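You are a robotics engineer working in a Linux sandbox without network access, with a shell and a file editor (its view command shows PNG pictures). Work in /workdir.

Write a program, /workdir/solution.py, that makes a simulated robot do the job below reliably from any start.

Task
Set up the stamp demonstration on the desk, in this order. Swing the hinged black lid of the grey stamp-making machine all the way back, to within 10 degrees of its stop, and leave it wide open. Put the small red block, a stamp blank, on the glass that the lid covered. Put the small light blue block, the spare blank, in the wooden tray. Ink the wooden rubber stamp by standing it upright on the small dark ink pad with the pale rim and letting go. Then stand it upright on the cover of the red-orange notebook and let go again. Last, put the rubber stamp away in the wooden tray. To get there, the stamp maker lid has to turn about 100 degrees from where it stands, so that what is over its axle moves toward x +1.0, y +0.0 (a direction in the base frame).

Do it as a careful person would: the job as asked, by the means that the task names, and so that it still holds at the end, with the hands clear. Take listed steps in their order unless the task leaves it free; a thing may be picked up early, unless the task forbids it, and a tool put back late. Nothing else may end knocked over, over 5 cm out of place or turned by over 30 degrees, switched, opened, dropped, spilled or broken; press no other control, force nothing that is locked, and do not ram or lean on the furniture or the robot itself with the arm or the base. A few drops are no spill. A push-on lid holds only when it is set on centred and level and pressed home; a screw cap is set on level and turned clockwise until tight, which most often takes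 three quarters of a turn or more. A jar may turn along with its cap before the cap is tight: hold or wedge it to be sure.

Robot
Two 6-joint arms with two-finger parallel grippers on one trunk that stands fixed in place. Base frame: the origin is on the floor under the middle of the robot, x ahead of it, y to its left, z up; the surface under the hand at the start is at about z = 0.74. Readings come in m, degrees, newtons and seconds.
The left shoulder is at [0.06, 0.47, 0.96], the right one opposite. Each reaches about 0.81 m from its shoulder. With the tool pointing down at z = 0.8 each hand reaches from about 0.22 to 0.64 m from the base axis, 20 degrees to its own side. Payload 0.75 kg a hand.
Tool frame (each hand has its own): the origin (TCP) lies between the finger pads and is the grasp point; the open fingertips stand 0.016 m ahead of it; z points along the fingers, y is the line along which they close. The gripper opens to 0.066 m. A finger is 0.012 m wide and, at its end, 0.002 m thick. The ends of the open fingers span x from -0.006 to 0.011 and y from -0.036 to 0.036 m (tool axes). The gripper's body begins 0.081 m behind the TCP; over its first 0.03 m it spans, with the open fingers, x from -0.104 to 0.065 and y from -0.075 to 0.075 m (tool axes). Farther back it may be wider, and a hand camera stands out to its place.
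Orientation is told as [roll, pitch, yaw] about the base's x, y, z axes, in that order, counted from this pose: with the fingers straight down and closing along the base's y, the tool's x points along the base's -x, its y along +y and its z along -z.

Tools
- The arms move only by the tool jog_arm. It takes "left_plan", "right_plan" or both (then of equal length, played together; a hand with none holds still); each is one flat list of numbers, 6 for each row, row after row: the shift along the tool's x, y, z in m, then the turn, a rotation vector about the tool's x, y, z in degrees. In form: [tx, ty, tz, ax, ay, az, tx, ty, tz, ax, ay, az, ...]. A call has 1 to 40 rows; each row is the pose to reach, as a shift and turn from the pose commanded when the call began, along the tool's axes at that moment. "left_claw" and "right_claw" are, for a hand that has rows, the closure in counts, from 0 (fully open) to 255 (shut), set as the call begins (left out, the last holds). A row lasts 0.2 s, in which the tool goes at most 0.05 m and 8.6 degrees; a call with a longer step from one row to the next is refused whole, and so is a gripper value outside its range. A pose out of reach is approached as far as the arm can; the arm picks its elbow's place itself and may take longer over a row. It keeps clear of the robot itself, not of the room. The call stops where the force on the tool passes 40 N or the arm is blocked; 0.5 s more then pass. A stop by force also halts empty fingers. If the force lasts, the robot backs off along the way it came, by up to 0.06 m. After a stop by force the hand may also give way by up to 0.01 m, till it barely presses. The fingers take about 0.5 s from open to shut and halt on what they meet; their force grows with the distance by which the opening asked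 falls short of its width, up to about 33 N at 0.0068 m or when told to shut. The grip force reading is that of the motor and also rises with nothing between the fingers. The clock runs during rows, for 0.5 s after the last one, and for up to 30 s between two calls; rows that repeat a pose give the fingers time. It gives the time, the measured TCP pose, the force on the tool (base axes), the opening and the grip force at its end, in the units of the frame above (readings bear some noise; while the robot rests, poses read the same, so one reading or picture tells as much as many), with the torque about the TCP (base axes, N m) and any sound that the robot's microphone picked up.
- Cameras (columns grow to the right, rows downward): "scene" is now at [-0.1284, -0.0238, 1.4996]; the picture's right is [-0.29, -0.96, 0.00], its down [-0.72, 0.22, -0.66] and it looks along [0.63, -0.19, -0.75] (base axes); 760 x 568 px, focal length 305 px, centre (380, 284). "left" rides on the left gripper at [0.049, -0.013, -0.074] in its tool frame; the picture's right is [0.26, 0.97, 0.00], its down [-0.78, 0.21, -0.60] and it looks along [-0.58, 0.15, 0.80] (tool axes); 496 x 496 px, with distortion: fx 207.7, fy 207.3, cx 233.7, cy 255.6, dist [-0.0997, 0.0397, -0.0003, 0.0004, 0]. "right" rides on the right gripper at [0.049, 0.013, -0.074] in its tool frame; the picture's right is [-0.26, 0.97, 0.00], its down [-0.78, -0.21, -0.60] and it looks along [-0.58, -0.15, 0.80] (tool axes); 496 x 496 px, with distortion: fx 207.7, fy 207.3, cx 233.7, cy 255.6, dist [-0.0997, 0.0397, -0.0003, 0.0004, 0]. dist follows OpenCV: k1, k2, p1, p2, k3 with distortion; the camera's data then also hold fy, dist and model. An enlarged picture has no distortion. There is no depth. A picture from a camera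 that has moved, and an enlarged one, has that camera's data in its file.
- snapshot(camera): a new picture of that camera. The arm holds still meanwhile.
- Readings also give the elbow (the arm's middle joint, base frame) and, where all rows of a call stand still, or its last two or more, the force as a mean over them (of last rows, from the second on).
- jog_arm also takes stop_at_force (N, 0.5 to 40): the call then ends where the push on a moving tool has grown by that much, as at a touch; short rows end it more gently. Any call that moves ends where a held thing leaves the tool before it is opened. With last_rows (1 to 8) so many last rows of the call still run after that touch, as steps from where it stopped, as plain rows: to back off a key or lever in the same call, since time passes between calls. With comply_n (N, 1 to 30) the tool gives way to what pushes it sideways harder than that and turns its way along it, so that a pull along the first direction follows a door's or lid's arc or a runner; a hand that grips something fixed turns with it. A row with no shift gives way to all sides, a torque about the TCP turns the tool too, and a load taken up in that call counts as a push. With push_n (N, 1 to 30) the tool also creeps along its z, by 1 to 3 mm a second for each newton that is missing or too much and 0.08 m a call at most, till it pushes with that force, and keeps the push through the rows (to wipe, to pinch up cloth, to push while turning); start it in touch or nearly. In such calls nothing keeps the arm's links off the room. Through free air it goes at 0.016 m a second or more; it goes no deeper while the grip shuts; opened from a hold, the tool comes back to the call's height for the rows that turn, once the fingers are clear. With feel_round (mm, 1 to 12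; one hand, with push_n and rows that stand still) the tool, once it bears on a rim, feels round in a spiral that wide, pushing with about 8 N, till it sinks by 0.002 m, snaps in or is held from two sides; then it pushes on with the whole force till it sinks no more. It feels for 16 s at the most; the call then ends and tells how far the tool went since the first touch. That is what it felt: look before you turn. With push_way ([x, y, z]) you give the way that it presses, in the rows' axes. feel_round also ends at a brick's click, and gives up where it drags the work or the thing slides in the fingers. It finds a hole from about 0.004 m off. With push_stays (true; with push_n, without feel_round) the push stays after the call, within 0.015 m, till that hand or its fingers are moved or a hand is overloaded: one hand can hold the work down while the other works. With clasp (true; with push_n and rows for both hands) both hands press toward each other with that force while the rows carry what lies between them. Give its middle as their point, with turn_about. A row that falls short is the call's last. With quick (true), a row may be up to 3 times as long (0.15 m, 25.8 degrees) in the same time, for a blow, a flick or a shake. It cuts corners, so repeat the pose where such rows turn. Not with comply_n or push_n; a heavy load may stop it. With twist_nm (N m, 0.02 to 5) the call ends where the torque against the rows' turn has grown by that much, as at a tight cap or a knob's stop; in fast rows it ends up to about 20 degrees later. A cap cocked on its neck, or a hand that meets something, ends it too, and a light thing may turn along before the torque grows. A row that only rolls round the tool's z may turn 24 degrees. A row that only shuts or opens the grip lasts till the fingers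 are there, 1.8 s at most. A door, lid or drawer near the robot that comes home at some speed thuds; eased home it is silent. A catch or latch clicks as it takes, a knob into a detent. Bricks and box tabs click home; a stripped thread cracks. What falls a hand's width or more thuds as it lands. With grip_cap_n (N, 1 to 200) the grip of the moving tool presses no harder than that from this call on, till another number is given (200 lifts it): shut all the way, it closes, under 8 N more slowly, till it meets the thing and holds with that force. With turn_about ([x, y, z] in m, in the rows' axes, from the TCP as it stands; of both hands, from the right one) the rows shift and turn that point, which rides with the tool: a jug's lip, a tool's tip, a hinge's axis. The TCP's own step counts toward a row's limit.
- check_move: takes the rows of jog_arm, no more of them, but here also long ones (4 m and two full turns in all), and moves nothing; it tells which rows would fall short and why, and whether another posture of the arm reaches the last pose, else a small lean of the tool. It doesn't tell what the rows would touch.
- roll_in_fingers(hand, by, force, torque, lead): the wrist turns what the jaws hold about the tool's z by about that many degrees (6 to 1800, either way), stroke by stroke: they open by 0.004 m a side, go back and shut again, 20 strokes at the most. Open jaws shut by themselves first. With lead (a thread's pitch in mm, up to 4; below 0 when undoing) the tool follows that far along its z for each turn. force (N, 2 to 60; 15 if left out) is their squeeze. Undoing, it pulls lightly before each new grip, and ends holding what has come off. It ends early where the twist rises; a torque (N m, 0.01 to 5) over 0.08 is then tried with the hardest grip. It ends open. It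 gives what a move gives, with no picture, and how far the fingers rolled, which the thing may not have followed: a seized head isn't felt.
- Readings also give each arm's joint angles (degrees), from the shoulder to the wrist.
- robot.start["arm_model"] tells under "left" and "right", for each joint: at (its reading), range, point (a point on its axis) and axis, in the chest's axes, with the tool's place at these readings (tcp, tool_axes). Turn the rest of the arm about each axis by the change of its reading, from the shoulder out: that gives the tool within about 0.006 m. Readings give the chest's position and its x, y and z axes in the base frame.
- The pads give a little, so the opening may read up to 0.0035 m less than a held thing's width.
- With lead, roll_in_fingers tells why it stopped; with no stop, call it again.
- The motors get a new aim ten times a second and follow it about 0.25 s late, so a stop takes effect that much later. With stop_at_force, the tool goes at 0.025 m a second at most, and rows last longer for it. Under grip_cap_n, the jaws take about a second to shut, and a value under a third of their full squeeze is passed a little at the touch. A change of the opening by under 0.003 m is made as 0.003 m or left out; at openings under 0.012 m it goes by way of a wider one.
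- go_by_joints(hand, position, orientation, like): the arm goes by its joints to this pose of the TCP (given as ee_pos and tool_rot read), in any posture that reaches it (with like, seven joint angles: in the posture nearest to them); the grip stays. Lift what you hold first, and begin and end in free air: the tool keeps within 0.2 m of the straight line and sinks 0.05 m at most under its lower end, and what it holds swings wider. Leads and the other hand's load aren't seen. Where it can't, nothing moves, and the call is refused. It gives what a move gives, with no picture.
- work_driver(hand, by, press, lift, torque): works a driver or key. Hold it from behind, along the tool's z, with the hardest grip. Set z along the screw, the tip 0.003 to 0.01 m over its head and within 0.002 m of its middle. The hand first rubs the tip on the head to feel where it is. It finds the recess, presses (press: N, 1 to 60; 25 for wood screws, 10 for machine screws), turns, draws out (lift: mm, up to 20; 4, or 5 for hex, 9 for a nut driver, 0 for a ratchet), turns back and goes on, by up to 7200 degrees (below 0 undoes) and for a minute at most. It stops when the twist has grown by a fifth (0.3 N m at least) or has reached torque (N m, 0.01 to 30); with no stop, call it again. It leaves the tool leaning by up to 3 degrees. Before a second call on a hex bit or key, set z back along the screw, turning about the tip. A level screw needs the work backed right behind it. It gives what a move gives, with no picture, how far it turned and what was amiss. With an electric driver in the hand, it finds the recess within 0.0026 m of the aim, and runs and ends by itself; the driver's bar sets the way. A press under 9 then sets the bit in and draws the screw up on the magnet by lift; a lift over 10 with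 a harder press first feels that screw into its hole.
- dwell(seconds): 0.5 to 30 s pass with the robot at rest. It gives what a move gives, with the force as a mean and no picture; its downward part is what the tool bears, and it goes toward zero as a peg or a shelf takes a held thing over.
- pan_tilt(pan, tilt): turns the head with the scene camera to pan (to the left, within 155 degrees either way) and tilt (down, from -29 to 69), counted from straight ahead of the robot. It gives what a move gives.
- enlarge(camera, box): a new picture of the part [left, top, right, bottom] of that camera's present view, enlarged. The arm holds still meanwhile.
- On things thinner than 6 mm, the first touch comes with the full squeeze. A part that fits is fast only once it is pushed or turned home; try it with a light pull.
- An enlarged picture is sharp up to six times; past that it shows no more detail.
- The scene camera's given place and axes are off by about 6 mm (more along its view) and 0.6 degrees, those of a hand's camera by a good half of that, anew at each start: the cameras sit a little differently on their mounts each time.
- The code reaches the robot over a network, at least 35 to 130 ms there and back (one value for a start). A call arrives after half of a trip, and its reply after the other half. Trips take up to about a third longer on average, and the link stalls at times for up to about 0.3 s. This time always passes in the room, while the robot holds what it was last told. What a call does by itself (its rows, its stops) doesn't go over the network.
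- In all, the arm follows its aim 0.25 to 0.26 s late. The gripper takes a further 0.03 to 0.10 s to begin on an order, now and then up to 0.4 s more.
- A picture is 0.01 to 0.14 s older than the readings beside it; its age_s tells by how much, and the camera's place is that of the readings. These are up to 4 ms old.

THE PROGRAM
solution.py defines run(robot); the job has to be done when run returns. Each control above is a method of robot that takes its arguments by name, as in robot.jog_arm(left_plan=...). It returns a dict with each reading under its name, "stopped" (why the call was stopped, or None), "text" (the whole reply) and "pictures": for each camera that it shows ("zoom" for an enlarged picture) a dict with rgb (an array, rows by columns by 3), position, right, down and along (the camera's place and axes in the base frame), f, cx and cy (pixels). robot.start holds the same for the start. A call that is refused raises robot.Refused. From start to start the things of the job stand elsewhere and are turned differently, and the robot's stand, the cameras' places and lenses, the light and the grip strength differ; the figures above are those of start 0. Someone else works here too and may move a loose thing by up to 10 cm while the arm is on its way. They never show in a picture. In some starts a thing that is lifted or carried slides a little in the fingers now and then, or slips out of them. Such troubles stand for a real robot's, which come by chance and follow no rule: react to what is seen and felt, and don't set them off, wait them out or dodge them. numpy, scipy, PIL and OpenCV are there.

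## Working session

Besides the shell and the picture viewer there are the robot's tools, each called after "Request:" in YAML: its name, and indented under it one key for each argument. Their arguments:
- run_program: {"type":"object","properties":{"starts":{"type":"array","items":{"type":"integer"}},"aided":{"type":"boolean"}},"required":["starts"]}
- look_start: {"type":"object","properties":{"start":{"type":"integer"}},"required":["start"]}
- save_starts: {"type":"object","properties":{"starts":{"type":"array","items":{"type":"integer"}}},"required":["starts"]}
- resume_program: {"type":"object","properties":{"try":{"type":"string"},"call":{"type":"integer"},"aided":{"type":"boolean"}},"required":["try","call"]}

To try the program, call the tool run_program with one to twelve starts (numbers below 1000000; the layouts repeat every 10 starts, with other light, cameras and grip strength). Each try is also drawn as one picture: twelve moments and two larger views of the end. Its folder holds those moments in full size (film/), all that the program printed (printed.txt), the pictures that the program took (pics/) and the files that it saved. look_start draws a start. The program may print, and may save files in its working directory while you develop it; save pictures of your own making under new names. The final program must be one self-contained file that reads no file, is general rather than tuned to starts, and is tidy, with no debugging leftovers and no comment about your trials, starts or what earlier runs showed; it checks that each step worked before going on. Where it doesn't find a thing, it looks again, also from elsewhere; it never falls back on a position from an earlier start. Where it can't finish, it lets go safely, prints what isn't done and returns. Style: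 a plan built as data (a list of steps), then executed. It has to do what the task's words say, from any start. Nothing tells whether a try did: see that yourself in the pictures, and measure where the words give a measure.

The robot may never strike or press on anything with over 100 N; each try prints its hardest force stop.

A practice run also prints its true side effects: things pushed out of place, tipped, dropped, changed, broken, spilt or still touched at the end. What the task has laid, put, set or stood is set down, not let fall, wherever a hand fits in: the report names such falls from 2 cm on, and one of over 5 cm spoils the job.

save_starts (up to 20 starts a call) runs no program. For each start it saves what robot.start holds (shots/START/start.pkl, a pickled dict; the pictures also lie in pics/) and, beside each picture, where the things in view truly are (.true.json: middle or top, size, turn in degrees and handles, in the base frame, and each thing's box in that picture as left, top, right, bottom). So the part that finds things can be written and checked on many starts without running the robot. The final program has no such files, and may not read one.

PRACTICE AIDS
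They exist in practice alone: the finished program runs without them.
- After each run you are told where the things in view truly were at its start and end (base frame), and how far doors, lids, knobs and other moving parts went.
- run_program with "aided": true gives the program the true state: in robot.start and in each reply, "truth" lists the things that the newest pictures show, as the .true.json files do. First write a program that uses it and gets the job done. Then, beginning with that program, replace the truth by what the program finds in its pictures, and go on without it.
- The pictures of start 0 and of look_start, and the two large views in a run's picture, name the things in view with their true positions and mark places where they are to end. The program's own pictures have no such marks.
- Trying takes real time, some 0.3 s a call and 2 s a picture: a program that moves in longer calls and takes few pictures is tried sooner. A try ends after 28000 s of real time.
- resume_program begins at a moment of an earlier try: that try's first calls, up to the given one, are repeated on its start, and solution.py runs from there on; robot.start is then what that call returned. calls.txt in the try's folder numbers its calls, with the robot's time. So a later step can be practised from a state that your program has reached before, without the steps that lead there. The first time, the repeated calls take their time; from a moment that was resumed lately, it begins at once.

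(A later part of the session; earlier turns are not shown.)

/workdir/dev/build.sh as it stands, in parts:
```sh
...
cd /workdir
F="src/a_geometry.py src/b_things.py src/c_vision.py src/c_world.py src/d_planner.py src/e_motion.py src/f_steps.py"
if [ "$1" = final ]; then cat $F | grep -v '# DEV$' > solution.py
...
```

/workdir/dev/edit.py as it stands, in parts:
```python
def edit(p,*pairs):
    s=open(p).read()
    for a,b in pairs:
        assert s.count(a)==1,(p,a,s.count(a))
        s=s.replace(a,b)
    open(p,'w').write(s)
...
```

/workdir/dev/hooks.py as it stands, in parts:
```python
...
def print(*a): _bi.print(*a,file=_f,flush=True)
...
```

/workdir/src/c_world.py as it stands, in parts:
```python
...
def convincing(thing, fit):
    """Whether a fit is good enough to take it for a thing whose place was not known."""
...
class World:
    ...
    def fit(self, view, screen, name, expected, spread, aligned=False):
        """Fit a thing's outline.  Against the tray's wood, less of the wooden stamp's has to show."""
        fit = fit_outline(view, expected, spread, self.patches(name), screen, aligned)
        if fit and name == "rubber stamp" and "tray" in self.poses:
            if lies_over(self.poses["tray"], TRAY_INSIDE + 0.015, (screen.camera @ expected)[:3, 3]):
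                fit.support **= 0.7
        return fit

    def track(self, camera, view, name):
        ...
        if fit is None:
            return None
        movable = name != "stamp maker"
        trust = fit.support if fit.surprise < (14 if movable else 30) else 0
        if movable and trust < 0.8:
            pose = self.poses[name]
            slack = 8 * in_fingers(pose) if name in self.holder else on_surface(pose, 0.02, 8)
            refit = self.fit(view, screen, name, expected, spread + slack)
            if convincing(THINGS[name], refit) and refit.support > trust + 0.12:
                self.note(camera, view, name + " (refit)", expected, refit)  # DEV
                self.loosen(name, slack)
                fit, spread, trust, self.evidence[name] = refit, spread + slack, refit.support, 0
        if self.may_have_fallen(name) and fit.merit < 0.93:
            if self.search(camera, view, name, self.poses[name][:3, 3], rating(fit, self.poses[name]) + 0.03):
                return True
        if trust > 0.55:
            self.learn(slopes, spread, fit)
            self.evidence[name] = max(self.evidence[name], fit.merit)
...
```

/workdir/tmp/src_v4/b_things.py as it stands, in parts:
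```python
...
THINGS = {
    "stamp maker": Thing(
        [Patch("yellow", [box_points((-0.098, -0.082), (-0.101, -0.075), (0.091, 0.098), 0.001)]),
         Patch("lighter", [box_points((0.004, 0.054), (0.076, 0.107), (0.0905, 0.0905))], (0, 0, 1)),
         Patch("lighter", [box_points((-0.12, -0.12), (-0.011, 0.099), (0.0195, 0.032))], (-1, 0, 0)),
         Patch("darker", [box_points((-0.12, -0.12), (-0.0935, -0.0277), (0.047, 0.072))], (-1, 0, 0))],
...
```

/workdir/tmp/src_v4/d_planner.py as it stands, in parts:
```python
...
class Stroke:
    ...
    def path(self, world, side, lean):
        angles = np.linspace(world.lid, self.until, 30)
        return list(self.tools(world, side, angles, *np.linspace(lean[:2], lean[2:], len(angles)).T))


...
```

```bash
cd /workdir; python3 - <<'EOF'
import sys,re; sys.path.insert(0,'dev')
from edit import *
edit('src/c_world.py',
('''            if convincing(THINGS[name], refit) and refit.support > trust + 0.12:
''','''            margin = 0.12 if name in self.holder else 0.12 / fit.share
            if convincing(THINGS[name], refit) and refit.support > trust + margin:
'''))
EOF
cat dev/build.sh; cat dev/drops.py 2>/dev/null | head -40; python3 - <<'EOF'
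# which accepted refits in past logs would the wider margin reject?
import glob,re
n=0
for f in sorted(glob.glob('/workdir/runs/0[12]*/log.txt')):
    if f.split('/')[-2]<'013': continue
    L=open(f).read().split('\n')
    for i,ln in enumerate(L):
        for m in re.finditer(r'(\w{3}[\w ]):(\S+?)/(\S+?)/(\d+)\S* \1~:(\S+?)/',ln):
            n+=1; s,sh,su,r=map(float,m.groups()[1:]); t=s if su<14 else 0
            if r<=t+0.12/sh: print(f.split('/')[-2],ln[:40],m[0],[x.split('err')[1] for x in L[i+1:i+6] if x.strip().startswith(m[1]) and 'err' in x][:1])
print(n)
EOF
```

```text
#!/bin/bash
cd /workdir
F="src/a_geometry.py src/b_things.py src/c_vision.py src/c_world.py src/d_planner.py src/e_motion.py src/f_steps.py"
if [ "$1" = final ]; then cat $F | grep -v '# DEV$' > solution.py
elif [ "$1" = drops ]; then (cat $F dev/hooks.py; echo "DROPS_MAX,DROPS_P=$2,$3"; cat dev/drops.py) > solution.py
else cat $F dev/hooks.py > solution.py; fi
python3 -m py_compile solution.py && rm -rf __pycache__ && wc -l solution.py

# ---- DEV: provoked drops
_rng=np.random.default_rng(int(abs(_time.time()*1000))%2**31)
_DROP=dict(left=DROPS_MAX)
_follow=Arm.follow
def _dropping(self,tools,pace=0.012):
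    held=self.world.held_by(self.side)
    if held and pace>0.02 and _DROP['left']>0 and _rng.random()<DROPS_P.get(held,0) and len(tools)>3:
        _DROP['left']-=1; k=int(_rng.integers(1,len(tools)))
        _follow(self,tools[:k],pace)
        if _rng.random()<0.7:
            try: _follow(self,line(self.tool,moved(self.tool,0.02*UP)@turn('y',_rng.uniform(-25,25))@turn('x',_rng.uniform(-15,15)),0.01))
            except Trouble: pass
        print('DROP',held,np.round(self.world.pose(held)[:3,3],2))
        r=self.robot.jog_arm(**{f'{self.side}_plan':[0]*18,f'{self.side}_claw':40})
        self.world.readings=r
        self.world.readings=self.robot.jog_arm(**{f'{self.side}_plan':[0]*18,f'{self.side}_claw':255})
        return self.play([self.commanded])
    return _follow(self,tools,pace)
Arm.follow=_dropping
018_start431   [13] scene () 0.4s tray:0.96/0.9/0 sta red :0.78/0.4/0 red ~:0.92/ [' [ 0.7 -9.2  0. ] -1 tilt~0']
018_start432   [95] right ('rubber stamp',) 0.4s tray blue:0.71/0.4/1 blue~:0.91/ [' [-10.2  -9.7   0.7] 3 tilt~4']
018_start433   [57] left ('blue blank',) 1.0s tray:0. blue:0.66/0.6/1 blue~:0.83/ [' [ 8.4 -2.4 -2.4] 3 tilt~12']
018_start433   [67] right ('rubber stamp',) 1.2s rubb rubb:0.79/0.6/0 rubb~:0.94/ [' [ 3.1 -3.9 -3.6] -1 tilt~2']
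018_start435   [36] right ('blue blank',) 0.9s blue:0 blue:0.73/0.6/0 blue~:0.88/ [' [-1.4  9.  -4.1] -1 tilt~8']
018_start438   [60] right ('blue blank',) 0.2s note:0 blue:0.69/0.6/0 blue~:0.85/ [' [-8.8 -4.8 -3.4] -1 tilt~1']
018_start438   [65] scene ('blue blank', 'tray') 0.5s blue:0.80/0.6/5 blue~:0.96/ [' [-2.  -4.4  0.2] -1 tilt~0']
018_start439   [54] left ('blue blank',) 0.1s tray:0. blue:0.71/0.6/1 blue~:0.83/ [' [ 4.5  2.6 -3.8] 3 tilt~9']
022_start440   [53] left ('blue blank',) 0.1s tray:0. blue:0.69/0.7/0 blue~:0.85/ [' [ 5.9 -2.5 -3.4] -4 tilt~8']
022_start440   [73] right ('rubber stamp',) 0.5s tray blue:0.78/0.6/4 blue~:0.95/ [' [ -5.4 -13.7   1.7] -0 tilt~1']
022_start441   [107] left ('rubber stamp', 'tray') 0. blue:0.75/0.6/10 blue~:0.91/ [' [ 5.2 -6.8 -0.5] -2 tilt~0']
022_start443   [67] right ('rubber stamp', 'ink pad') rubb:0.75/0.6/0 rubb~:0.94/ [' [ 4.1  1.2 -5.2] 0 tilt~1']
022_start449   [53] left ('blue blank',) 0.2s tray:0. blue:0.73/0.7/1 blue~:0.86/ [' [ 1.   1.3 -3. ] 2 tilt~7']
025_start452   [54] left ('blue blank',) 0.1s tray:1. blue:0.71/0.7/0 blue~:0.87/ [' [-3.  -0.4 -3.3] 2 tilt~4']
025_start453   [68] right ('rubber stamp', 'ink pad') rubb:0.80/0.6/0 rubb~:0.94/ [' [ 4.4  0.5 -1.3] -1 tilt~2']
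025_start453   [94] left ('rubber stamp',) 0.1s note: rubb:0.72/0.7/12 rubb~:0.88/ [' [ 4.2 -1.5 -2.2] 1 tilt~5']
025_start455   [67] right ('rubber stamp',) 1.2s note note:0.78/0.5/0 note~:1.00/ [' [ 1.4 -7.1 -1. ] 1 tilt~1']
025_start457   [99] scene ('rubber stamp', 'tray') 0. rubb:0.68/0.8/1 rubb~:0.80/ [' [-5.3  0.4  2.3] 0 tilt~5']
025_start459   [88] scene ('rubber stamp',) 0.6s note blue:0.75/0.6/1 blue~:0.90/ [' [-12.9  -1.2  -0.3] 1 tilt~1']
026_start463   [58] scene ('blue blank', 'tray') 1.6s blue:0.80/0.9/6 blue~:0.93/ [' [-6.3  3.  -0.8] 1 tilt~0']
026_start463   [95] left ('rubber stamp', 'tray') 0.1 rubb:0.77/0.6/6 rubb~:0.91/ [' [-3.3  1.4  0.1] 1 tilt~6']
026_start466   [72] scene ('rubber stamp',) 0.3s note note:0.76/0.5/0 note~:1.00/ []
026_start477   [6] right () 0.3s note:0.99/1.0/4 tray blue:0.76/0.4/1 blue~:0.95/ [' [8.  1.7 0. ] -6 tilt~0']
027_start470   [82] right ('rubber stamp', 'notebook' blue:0.75/0.4/0 blue~:0.99/ [' [ -8.9 -15.3   0.2] 6 tilt~1']
027_start471   [81] left ('rubber stamp',) 0.1s rubb: rubb:0.74/0.6/7 rubb~:0.91/ [' [-2.  -2.1  4.9] -1 tilt~5']
027_start471   [100] left ('rubber stamp',) 0.2s note tray:0.75/0.4/1 tray~:0.91/ []
027_start472   [84] scene ('rubber stamp', 'notebook' tray:0.75/0.4/0 tray~:0.92/ [' [-0.3  1.  -0.5] 0 tilt~0']
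027_start473   [66] right ('rubber stamp', 'ink pad') rubb:0.80/0.6/0 rubb~:0.94/ [' [ 0.2  1.2 -4.6] 1 tilt~3']
027_start482   [5] left () 0.1s note:1.00/0.3/1 tray: tray:0.78/0.7/1 tray~:0.95/ []
115
```

```bash
cd /workdir; dev/build.sh drops 1 '{"red blank":0.25,"blue blank":0.3,"rubber stamp":0.35}'
```

```text
1992 solution.py
```

Request:
run_program:
  starts: [490,491,492,493,494,495,496,497,498,499]
  aided: true

```text
start 490: the program ran to its end; ended at 364 s after 255 calls; force stops 0; side effects: none; picture: runs/028_start490/film.png
truly, at the start (base frame, m): stamp maker lid middle [0.571, -0.13, 0.872], turned to -0.0 degrees (shut 0.0, open 100.0); self-inking stamp blank middle [0.465, -0.306, 0.759], turned 7.0 degrees; self-inking stamp blank middle [0.641, -0.313, 0.759], turned 49.0 degrees; finished work tray middle [0.531, 0.137, 0.752], turned -152.0 degrees; rubber stamp middle [0.375, -0.398, 0.777], turned -167.0 degrees; ink pad middle [0.31, -0.011, 0.747], turned 114.0 degrees; pocket notebook middle [0.276, -0.224, 0.744], turned -179.0 degrees; flash key of the stamp maker middle [0.48, -0.218, 0.835], slid to -0.0 (shut 0.0, open 0.004); order clipboard middle [0.39, 0.39, 0.744], turned -90.0 degrees
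truly, at the end (base frame, m): stamp maker lid middle [0.656, -0.13, 0.983], turned to 96.6 degrees (shut 0.0, open 100.0); self-inking stamp blank middle [0.583, -0.128, 0.851], turned 1.0 degrees; stamp maker glass top [0.58, -0.13, 0.832], turned -90.0 degrees; self-inking stamp blank middle [0.495, 0.117, 0.764], turned 117.0 degrees; finished work tray middle [0.532, 0.136, 0.752], turned -152.0 degrees; rubber stamp middle [0.565, 0.159, 0.782], turned -161.0 degrees; ink pad middle [0.31, -0.01, 0.747], turned 115.0 degrees; pocket notebook middle [0.277, -0.224, 0.744], turned -179.0 degrees; order clipboard middle [0.39, 0.39, 0.744], turned -90.0 degrees; flash key of the stamp maker middle [0.48, -0.218, 0.835], slid to -0.0 (shut 0.0, open 0.004); invitation sample album middle [0.402, 0.765, 0.762], turned -98.0 degrees
truly, parts that move: stamp maker lid turns from 0 (shut) to 100 (open) degrees: -0 at the start, -0 to 96.6 on the way, 96.6 at the end; flash key of the stamp maker slides from 0 (shut) to 4 (open) mm: -0 at the start, -0 to -0 on the way, -0 at the end; stamp maker power switch turns from -25 (shut) to 25 (open) degrees: -25 at the start, -25 to -25 on the way, -25 at the end
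looks 114 real 637s
red bl h-0/-1 t3 blue b h0/-0 t1 blue b h0/0 t1 rubber h3/2 t0 rubber h2/2 t1 rubber h0/1 t6
put the blue blank in the tray: the blue blank has been moved
DROP rubber stamp [0.57 0.16 0.81]
put the rubber stamp in the tray: the rubber stamp slipped out of the fingers

start 491: the program ran to its end; ended at 448 s after 273 calls; force stops 0; side effects: none; picture: runs/028_start491/film.png
truly, at the start (base frame, m): stamp maker lid middle [0.521, -0.08, 0.872], turned to -0.0 degrees (shut 0.0, open 100.0); self-inking stamp blank middle [0.387, -0.251, 0.759], turned 169.0 degrees; self-inking stamp blank middle [0.562, -0.242, 0.759], turned -77.0 degrees; finished work tray middle [0.537, 0.138, 0.752], turned 176.0 degrees; rubber stamp middle [0.304, -0.282, 0.777], turned -23.0 degrees; ink pad middle [0.235, 0.229, 0.747], turned -15.0 degrees; pocket notebook middle [0.301, -0.114, 0.744], turned -31.0 degrees; flash key of the stamp maker middle [0.43, -0.168, 0.835], slid to -0.0 (shut 0.0, open 0.004); order clipboard middle [0.34, 0.44, 0.744], turned -90.0 degrees
truly, at the end (base frame, m): stamp maker lid middle [0.611, -0.08, 0.983], turned to 100.0 degrees (shut 0.0, open 100.0); self-inking stamp blank middle [0.53, -0.077, 0.851], turned -1.0 degrees; stamp maker glass top [0.53, -0.08, 0.832], turned -90.0 degrees; self-inking stamp blank middle [0.497, 0.138, 0.764], turned -94.0 degrees; finished work tray middle [0.538, 0.137, 0.752], turned 175.0 degrees; rubber stamp middle [0.576, 0.135, 0.782], turned 4.0 degrees; ink pad middle [0.235, 0.229, 0.747], turned -15.0 degrees; pocket notebook middle [0.301, -0.114, 0.744], turned -31.0 degrees; order clipboard middle [0.34, 0.44, 0.744], turned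 -90.0 degrees; flash key of the stamp maker middle [0.43, -0.168, 0.835], slid to -0.0 (shut 0.0, open 0.004)
truly, parts that move: stamp maker lid turns from 0 (shut) to 100 (open) degrees: -0 at the start, -0 to 100 on the way, 100 at the end; flash key of the stamp maker slides from 0 (shut) to 4 (open) mm: -0 at the start, -0 to -0 on the way, -0 at the end; stamp maker power switch turns from -25 (shut) to 25 (open) degrees: -25 at the start, -25 to -25 on the way, -25 at the end
looks 125 real 860s
red bl h-0/-1 t1 blue b h0/2 t1 blue b h-0/1 t2 rubber h0/-1 t0 rubber h1/1 t3 rubber h1/1 t1 rubber h1/-0 t2
DROP rubber stamp [0.25 0.14 0.83]
put the rubber stamp on the ink pad: the rubber stamp slipped out of the fingers

start 492: the program ran to its end; ended at 400 s after 258 calls; force stops 0; side effects: none; picture: runs/028_start492/film.png
truly, at the start (base frame, m): stamp maker lid middle [0.571, -0.08, 0.872], turned to -0.0 degrees (shut 0.0, open 100.0); self-inking stamp blank middle [0.597, -0.251, 0.759], turned 104.0 degrees; self-inking stamp blank middle [0.702, -0.328, 0.759], turned -106.0 degrees; finished work tray middle [0.521, 0.149, 0.752], turned 33.0 degrees; rubber stamp middle [0.42, -0.266, 0.777], turned 179.0 degrees; ink pad middle [0.352, 0.031, 0.747], turned -73.0 degrees; pocket notebook middle [0.265, -0.134, 0.744], turned 43.0 degrees; flash key of the stamp maker middle [0.48, -0.168, 0.835], slid to -0.0 (shut 0.0, open 0.004); order clipboard middle [0.39, 0.44, 0.744], turned -90.0 degrees
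truly, at the end (base frame, m): stamp maker lid middle [0.661, -0.08, 0.983], turned to 100.0 degrees (shut 0.0, open 100.0); self-inking stamp blank middle [0.583, -0.08, 0.851], turned 0.0 degrees; stamp maker glass top [0.58, -0.08, 0.832], turned -90.0 degrees; self-inking stamp blank middle [0.486, 0.127, 0.764], turned -61.0 degrees; finished work tray middle [0.521, 0.149, 0.752], turned 33.0 degrees; rubber stamp middle [0.554, 0.171, 0.782], turned -156.0 degrees; ink pad middle [0.352, 0.031, 0.747], turned -73.0 degrees; pocket notebook middle [0.264, -0.133, 0.744], turned 43.0 degrees; order clipboard middle [0.39, 0.44, 0.744], turned -90.0 degrees; flash key of the stamp maker middle [0.48, -0.168, 0.835], slid to -0.0 (shut 0.0, open 0.004)
truly, parts that move: stamp maker lid turns from 0 (shut) to 100 (open) degrees: -0 at the start, -0 to 100 on the way, 100 at the end; flash key of the stamp maker slides from 0 (shut) to 4 (open) mm: -0 at the start, -0 to -0 on the way, -0 at the end; stamp maker power switch turns from -25 (shut) to 25 (open) degrees: -25 at the start, -25 to -25 on the way, -25 at the end
looks 115 real 706s
red bl h-0/-2 t0 blue b h0/1 t2 blue b h1/-0 t1 rubber h4/3 t0 rubber h2/2 t0 rubber h1/1 t2
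DROP blue blank [0.43 0.15 0.82]
put the blue blank in the tray: the blue blank slipped out of the fingers

start 493: the program ran to its end; ended at 415 s after 250 calls; force stops 0; side effects: none; picture: runs/028_start493/film.png
truly, at the start (base frame, m): stamp maker lid middle [0.521, -0.08, 0.872], turned to -0.0 degrees (shut 0.0, open 100.0); self-inking stamp blank middle [0.46, -0.319, 0.759], turned 108.0 degrees; self-inking stamp blank middle [0.617, -0.315, 0.759], turned 8.0 degrees; finished work tray middle [0.56, 0.21, 0.752], turned 93.0 degrees; rubber stamp middle [0.387, -0.354, 0.777], turned -127.0 degrees; ink pad middle [0.219, 0.068, 0.747], turned 103.0 degrees; pocket notebook middle [0.227, -0.146, 0.744], turned -19.0 degrees; flash key of the stamp maker middle [0.43, -0.168, 0.835], slid to -0.0 (shut 0.0, open 0.004); order clipboard middle [0.34, 0.44, 0.744], turned -90.0 degrees; stamp maker power switch middle [0.54, 0.012, 0.85], turned to -25.0 degrees (shut -25.0, open 25.0)
truly, at the end (base frame, m): stamp maker lid middle [0.611, -0.08, 0.983], turned to 99.5 degrees (shut 0.0, open 100.0); self-inking stamp blank middle [0.531, -0.08, 0.851], turned -180.0 degrees; stamp maker glass top [0.53, -0.08, 0.832], turned -90.0 degrees; self-inking stamp blank middle [0.563, 0.168, 0.764], turned -179.0 degrees; finished work tray middle [0.563, 0.209, 0.752], turned 92.0 degrees; rubber stamp middle [0.561, 0.248, 0.782], turned 82.0 degrees; ink pad middle [0.219, 0.068, 0.747], turned 103.0 degrees; pocket notebook middle [0.227, -0.146, 0.744], turned -19.0 degrees; order clipboard middle [0.34, 0.44, 0.744], turned -90.0 degrees; flash key of the stamp maker middle [0.43, -0.168, 0.835], slid to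 -0.0 (shut 0.0, open 0.004); stamp offer sign middle [0.76, 0.402, 1.05], turned -78.0 degrees
truly, parts that move: stamp maker lid turns from 0 (shut) to 100 (open) degrees: -0 at the start, -0 to 99.5 on the way, 99.5 at the end; flash key of the stamp maker slides from 0 (shut) to 4 (open) mm: -0 at the start, -0 to -0 on the way, -0 at the end; stamp maker power switch turns from -25 (shut) to 25 (open) degrees: -25 at the start, -25 to -25 on the way, -25 at the end
looks 115 real 769s
red bl h-0/0 t1 blue b h0/0 t0 blue b h-0/-1 t1 rubber h5/0 t3 rubber h2/3 t2 rubber h1/2 t3
DROP blue blank [0.38 0.1  0.81]
put the blue blank in the tray: the blue blank slipped out of the fingers

start 494: the program ran to its end; ended at 371 s after 252 calls; force stops 0; side effects: none; picture: runs/028_start494/film.png
truly, at the start (base frame, m): stamp maker lid middle [0.571, -0.13, 0.872], turned to -0.0 degrees (shut 0.0, open 100.0); self-inking stamp blank middle [0.518, -0.432, 0.759], turned 162.0 degrees; self-inking stamp blank middle [0.651, -0.359, 0.759], turned 82.0 degrees; finished work tray middle [0.567, 0.144, 0.752], turned 7.0 degrees; rubber stamp middle [0.423, -0.454, 0.777], turned -162.0 degrees; ink pad middle [0.343, -0.048, 0.747], turned -136.0 degrees; pocket notebook middle [0.287, -0.187, 0.744], turned 115.0 degrees; flash key of the stamp maker middle [0.48, -0.218, 0.835], slid to -0.0 (shut 0.0, open 0.004); order clipboard middle [0.39, 0.39, 0.744], turned -90.0 degrees
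truly, at the end (base frame, m): stamp maker lid middle [0.657, -0.13, 0.983], turned to 97.4 degrees (shut 0.0, open 100.0); self-inking stamp blank middle [0.58, -0.127, 0.851], turned -179.0 degrees; stamp maker glass top [0.58, -0.13, 0.832], turned -90.0 degrees; self-inking stamp blank middle [0.53, 0.135, 0.762], turned 99.0 degrees; finished work tray middle [0.569, 0.143, 0.752], turned 7.0 degrees; rubber stamp middle [0.606, 0.151, 0.782], turned -163.0 degrees; ink pad middle [0.343, -0.047, 0.747], turned -136.0 degrees; pocket notebook middle [0.287, -0.186, 0.744], turned 115.0 degrees; order clipboard middle [0.39, 0.39, 0.744], turned -90.0 degrees; flash key of the stamp maker middle [0.48, -0.218, 0.835], slid to -0.0 (shut 0.0, open 0.004); invitation sample album middle [0.402, 0.765, 0.762], turned -98.0 degrees
truly, parts that move: stamp maker lid turns from 0 (shut) to 100 (open) degrees: -0 at the start, -0 to 97.4 on the way, 97.4 at the end; flash key of the stamp maker slides from 0 (shut) to 4 (open) mm: -0 at the start, -0 to -0 on the way, -0 at the end; stamp maker power switch turns from -25 (shut) to 25 (open) degrees: -25 at the start, -25 to -25 on the way, -25 at the end
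looks 116 real 629s
red bl h-0/-1 t1 blue b h0/16 t89 blue b h-0/17 t90 rubber h2/2 t1 rubber h2/2 t2 rubber h1/2 t5
put the red blank on the glass: the red blank has been moved
DROP blue blank [ 0.53 -0.25  0.9 ]
put the blue blank in the tray: the blue blank slipped out of the fingers

start 495: the program ran to its end; ended at 464 s after 262 calls; force stops 0; side effects: none; picture: runs/028_start495/film.png
truly, at the start (base frame, m): stamp maker lid middle [0.571, -0.08, 0.872], turned to -0.0 degrees (shut 0.0, open 100.0); self-inking stamp blank middle [0.631, -0.289, 0.759], turned 171.0 degrees; self-inking stamp blank middle [0.673, -0.372, 0.759], turned -134.0 degrees; finished work tray middle [0.515, 0.129, 0.752], turned -163.0 degrees; rubber stamp middle [0.426, -0.341, 0.777], turned -152.0 degrees; ink pad middle [0.229, 0.086, 0.747], turned 102.0 degrees; pocket notebook middle [0.337, -0.094, 0.744], turned 132.0 degrees; flash key of the stamp maker middle [0.48, -0.168, 0.835], slid to -0.0 (shut 0.0, open 0.004); order clipboard middle [0.39, 0.44, 0.744], turned -90.0 degrees
truly, at the end (base frame, m): stamp maker lid middle [0.659, -0.08, 0.983], turned to 98.6 degrees (shut 0.0, open 100.0); self-inking stamp blank middle [0.583, -0.079, 0.851], turned -180.0 degrees; stamp maker glass top [0.58, -0.08, 0.832], turned -90.0 degrees; self-inking stamp blank middle [0.478, 0.115, 0.764], turned -73.0 degrees; finished work tray middle [0.516, 0.129, 0.752], turned -163.0 degrees; rubber stamp middle [0.554, 0.141, 0.782], turned -162.0 degrees; ink pad middle [0.23, 0.088, 0.747], turned 102.0 degrees; pocket notebook middle [0.337, -0.094, 0.744], turned 132.0 degrees; order clipboard middle [0.39, 0.44, 0.744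], turned -90.0 degrees; flash key of the stamp maker middle [0.48, -0.168, 0.835], slid to -0.0 (shut 0.0, open 0.004)
truly, parts that move: stamp maker lid turns from 0 (shut) to 100 (open) degrees: -0 at the start, -0 to 98.6 on the way, 98.6 at the end; flash key of the stamp maker slides from 0 (shut) to 4 (open) mm: -0 at the start, -0 to -0 on the way, -0 at the end; stamp maker power switch turns from -25 (shut) to 25 (open) degrees: -25 at the start, -25 to -25 on the way, -25 at the end
looks 115 real 837s
red bl h-0/-3 t0 blue b h0/2 t1 blue b h-1/-0 t1 rubber h-0/2 t2 rubber h1/2 t0 rubber h0/-1 t2
DROP rubber stamp [0.46 0.09 0.89]
put the rubber stamp in the tray: the rubber stamp slipped out of the fingers

start 496: the program ran to its end; ended at 407 s after 277 calls; force stops 0; side effects: stamp tipped; stamp was dropped, not set down; picture: runs/028_start496/film.png
truly, at the start (base frame, m): stamp maker lid middle [0.571, -0.13, 0.872], turned to -0.0 degrees (shut 0.0, open 100.0); self-inking stamp blank middle [0.45, -0.461, 0.759], turned 47.0 degrees; self-inking stamp blank middle [0.638, -0.461, 0.759], turned -45.0 degrees; finished work tray middle [0.532, 0.189, 0.752], turned 4.0 degrees; rubber stamp middle [0.426, -0.327, 0.777], turned -118.0 degrees; ink pad middle [0.383, -0.051, 0.747], turned 153.0 degrees; pocket notebook middle [0.274, -0.268, 0.744], turned -68.0 degrees; flash key of the stamp maker middle [0.48, -0.218, 0.835], slid to -0.0 (shut 0.0, open 0.004); order clipboard middle [0.39, 0.39, 0.744], turned -90.0 degrees
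truly, at the end (base frame, m): stamp maker lid middle [0.659, -0.13, 0.983], turned to 98.6 degrees (shut 0.0, open 100.0); self-inking stamp blank middle [0.58, -0.13, 0.851], turned 180.0 degrees; stamp maker glass top [0.58, -0.13, 0.832], turned -90.0 degrees; self-inking stamp blank middle [0.492, 0.186, 0.764], turned 94.0 degrees; finished work tray middle [0.532, 0.189, 0.752], turned 4.0 degrees; rubber stamp middle [0.625, 0.042, 0.756], turned -4.0 degrees; ink pad middle [0.383, -0.051, 0.747], turned 153.0 degrees; pocket notebook middle [0.274, -0.268, 0.744], turned -68.0 degrees; order clipboard middle [0.39, 0.39, 0.744], turned -90.0 degrees; flash key of the stamp maker middle [0.48, -0.218, 0.835], slid to -0.0 (shut 0.0, open 0.004)
truly, parts that move: stamp maker lid turns from 0 (shut) to 100 (open) degrees: -0 at the start, -0 to 98.6 on the way, 98.6 at the end; flash key of the stamp maker slides from 0 (shut) to 4 (open) mm: -0 at the start, -0 to -0 on the way, -0 at the end; stamp maker power switch turns from -25 (shut) to 25 (open) degrees: -25 at the start, -25 to -25 on the way, -25 at the end
looks 133 real 745s
red bl h-0/0 t2 blue b h0/1 t1 blue b h-0/1 t1 rubber h2/1 t1 rubber h2/2 t1 rubber h0/-2 t0
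DROP rubber stamp [0.5  0.13 0.81]
put the rubber stamp in the tray: the rubber stamp slipped out of the fingers
put the rubber stamp in the tray: no arm can take the rubber stamp there
put the rubber stamp in the tray: no arm can take the rubber stamp there
put the rubber stamp in the tray: no arm can take the rubber stamp there
put the rubber stamp in the tray: no arm can take the rubber stamp there
put the rubber stamp in the tray: no arm can take the rubber stamp there
put the rubber stamp in the tray: no arm can take the rubber stamp there
put the rubber stamp in the tray: no arm can take the rubber stamp there
put the rubber stamp in the tray: no arm can take the rubber stamp there
not done: put the rubber stamp in the tray

start 497: the program ran to its end; ended at 628 s after 308 calls; force stops 1, the hardest at 40 N; side effects: none; picture: runs/028_start497/film.png
truly, at the start (base frame, m): stamp maker lid middle [0.571, -0.13, 0.872], turned to -0.0 degrees (shut 0.0, open 100.0); self-inking stamp blank middle [0.477, -0.441, 0.759], turned 43.0 degrees; self-inking stamp blank middle [0.487, -0.297, 0.759], turned 51.0 degrees; finished work tray middle [0.504, 0.116, 0.752], turned -19.0 degrees; rubber stamp middle [0.36, -0.369, 0.777], turned -6.0 degrees; ink pad middle [0.25, 0.142, 0.747], turned -87.0 degrees; pocket notebook middle [0.283, -0.21, 0.744], turned -90.0 degrees; flash key of the stamp maker middle [0.48, -0.218, 0.835], slid to -0.0 (shut 0.0, open 0.004); order clipboard middle [0.39, 0.39, 0.744], turned -90.0 degrees
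truly, at the end (base frame, m): stamp maker lid middle [0.659, -0.13, 0.983], turned to 98.6 degrees (shut 0.0, open 100.0); self-inking stamp blank middle [0.581, -0.131, 0.851], turned -180.0 degrees; stamp maker glass top [0.58, -0.13, 0.832], turned -90.0 degrees; self-inking stamp blank middle [0.467, 0.126, 0.764], turned 73.0 degrees; finished work tray middle [0.503, 0.115, 0.752], turned -18.0 degrees; rubber stamp middle [0.542, 0.103, 0.782], turned -9.0 degrees; ink pad middle [0.249, 0.144, 0.747], turned -88.0 degrees; pocket notebook middle [0.283, -0.209, 0.744], turned -90.0 degrees; order clipboard middle [0.39, 0.39, 0.744], turned -90.0 degrees; flash key of the stamp maker middle [0.48, -0.218, 0.835], slid to -0.0 (shut 0.0, open 0.004); invitation sample album middle [0.402, 0.765, 0.762], turned -98.0 degrees
truly, parts that move: stamp maker lid turns from 0 (shut) to 100 (open) degrees: -0 at the start, -0 to 98.6 on the way, 98.6 at the end; flash key of the stamp maker slides from 0 (shut) to 4 (open) mm: -0 at the start, -0 to -0 on the way, -0 at the end; stamp maker power switch turns from -25 (shut) to 25 (open) degrees: -25 at the start, -25 to -25 on the way, -25 at the end
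looks 146 real 1165s
red bl h-0/-2 t1 blue b h0/-2 t1 blue b h-0/22 t5 rubber h5/5 t3 rubber h3/3 t1 rubber h2/2 t2
DROP blue blank [0.45 0.12 0.83]
put the blue blank in the tray: the blue blank slipped out of the fingers
put the blue blank in the tray: the blue blank has been moved
put the blue blank in the tray: the blue blank has been moved
put the blue blank in the tray: the blue blank has been moved
put the blue blank in the tray: the blue blank has been moved
put the blue blank in the tray: the blue blank has been moved
put the blue blank in the tray: the blue blank has been moved

start 498: the program ran to its end; ended at 401 s after 263 calls; force stops 0; side effects: none; picture: runs/028_start498/film.png
truly, at the start (base frame, m): stamp maker lid middle [0.571, -0.13, 0.872], turned to -0.0 degrees (shut 0.0, open 100.0); self-inking stamp blank middle [0.483, -0.287, 0.759], turned -41.0 degrees; self-inking stamp blank middle [0.622, -0.457, 0.759], turned 152.0 degrees; finished work tray middle [0.521, 0.121, 0.752], turned 176.0 degrees; rubber stamp middle [0.379, -0.344, 0.777], turned -115.0 degrees; ink pad middle [0.283, 0.08, 0.747], turned 150.0 degrees; pocket notebook middle [0.338, -0.175, 0.744], turned -84.0 degrees; flash key of the stamp maker middle [0.48, -0.218, 0.835], slid to -0.0 (shut 0.0, open 0.004); order clipboard middle [0.39, 0.39, 0.744], turned -90.0 degrees
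truly, at the end (base frame, m): stamp maker lid middle [0.661, -0.13, 0.983], turned to 100.0 degrees (shut 0.0, open 100.0); self-inking stamp blank middle [0.586, -0.13, 0.851], turned -180.0 degrees; stamp maker glass top [0.58, -0.13, 0.832], turned -90.0 degrees; self-inking stamp blank middle [0.482, 0.124, 0.764], turned -94.0 degrees; finished work tray middle [0.521, 0.121, 0.752], turned 176.0 degrees; rubber stamp middle [0.562, 0.117, 0.782], turned 5.0 degrees; ink pad middle [0.282, 0.079, 0.747], turned 150.0 degrees; pocket notebook middle [0.338, -0.175, 0.744], turned -84.0 degrees; order clipboard middle [0.39, 0.39, 0.744], turned -90.0 degrees; flash key of the stamp maker middle [0.48, -0.218, 0.835], slid to -0.0 (shut 0.0, open 0.004); invitation sample album middle [0.402, 0.765, 0.762], turned -98.0 degrees
truly, parts that move: stamp maker lid turns from 0 (shut) to 100 (open) degrees: -0 at the start, -0 to 100 on the way, 100 at the end; flash key of the stamp maker slides from 0 (shut) to 4 (open) mm: -0 at the start, -0 to -0 on the way, -0 at the end; stamp maker power switch turns from -25 (shut) to 25 (open) degrees: -25 at the start, -25 to -25 on the way, -25 at the end
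looks 119 real 683s
red bl h-0/39 t177 blue b h0/1 t1 blue b h-1/0 t1 rubber h1/1 t0 rubber h2/2 t0 rubber h0/0 t1
DROP red blank [ 0.44 -0.3   0.92]
put the red blank on the glass: the red blank slipped out of the fingers

start 499: the program ran to its end; ended at 471 s after 182 calls; force stops 0; side effects: stamp blank was dropped, not set down; picture: runs/028_start499/film.png
truly, at the start (base frame, m): stamp maker lid middle [0.521, -0.08, 0.872], turned to -0.0 degrees (shut 0.0, open 100.0); self-inking stamp blank middle [0.481, -0.236, 0.759], turned -134.0 degrees; self-inking stamp blank middle [0.712, -0.305, 0.759], turned 70.0 degrees; finished work tray middle [0.513, 0.16, 0.752], turned 96.0 degrees; rubber stamp middle [0.399, -0.277, 0.777], turned -41.0 degrees; ink pad middle [0.322, 0.165, 0.747], turned 70.0 degrees; pocket notebook middle [0.285, -0.113, 0.744], turned -175.0 degrees; flash key of the stamp maker middle [0.43, -0.168, 0.835], slid to -0.0 (shut 0.0, open 0.004); stamp maker power switch middle [0.54, 0.012, 0.85], turned to -25.0 degrees (shut -25.0, open 25.0)
truly, at the end (base frame, m): stamp maker lid middle [0.606, -0.08, 0.983], turned to 96.8 degrees (shut 0.0, open 100.0); self-inking stamp blank middle [0.53, -0.079, 0.851], turned -179.0 degrees; stamp maker glass top [0.53, -0.08, 0.832], turned -90.0 degrees; self-inking stamp blank middle [0.352, -0.105, 0.759], turned 110.0 degrees; finished work tray middle [0.513, 0.16, 0.752], turned 96.0 degrees; rubber stamp middle [0.399, -0.277, 0.777], turned -41.0 degrees; ink pad middle [0.322, 0.165, 0.747], turned 70.0 degrees; pocket notebook middle [0.285, -0.113, 0.744], turned -175.0 degrees; order clipboard middle [0.34, 0.44, 0.744], turned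 -90.0 degrees; flash key of the stamp maker middle [0.43, -0.168, 0.835], slid to -0.0 (shut 0.0, open 0.004); stamp offer sign middle [0.76, 0.402, 1.05], turned -78.0 degrees
truly, parts that move: stamp maker lid turns from 0 (shut) to 100 (open) degrees: -0 at the start, -0 to 96.8 on the way, 96.8 at the end; flash key of the stamp maker slides from 0 (shut) to 4 (open) mm: -0 at the start, -0 to -0 on the way, -0 at the end; stamp maker power switch turns from -25 (shut) to 25 (open) degrees: -25 at the start, -25 to -25 on the way, -25 at the end
looks 76 real 740s
red bl h-0/-2 t0
DROP blue blank [ 0.36 -0.09  0.92]
put the blue blank in the tray: the blue blank slipped out of the fingers
put the blue blank in the tray: the blue blank has been moved
put the blue blank in the tray: the blue blank has been moved
put the blue blank in the tray: the blue blank has been moved
put the blue blank in the tray: the blue blank has been moved
put the blue blank in the tray: the blue blank has been moved
put the blue blank in the tray: the blue blank has been moved
put the blue blank in the tray: the blue blank has been moved
put the blue blank in the tray: the blue blank has been moved
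put the blue blank in the tray: the blue blank has been moved
not done: put the blue blank in the tray
not done: put the rubber stamp on the ink pad
not done: put the rubber stamp on the notebook
not done: put the rubber stamp in the tray
```

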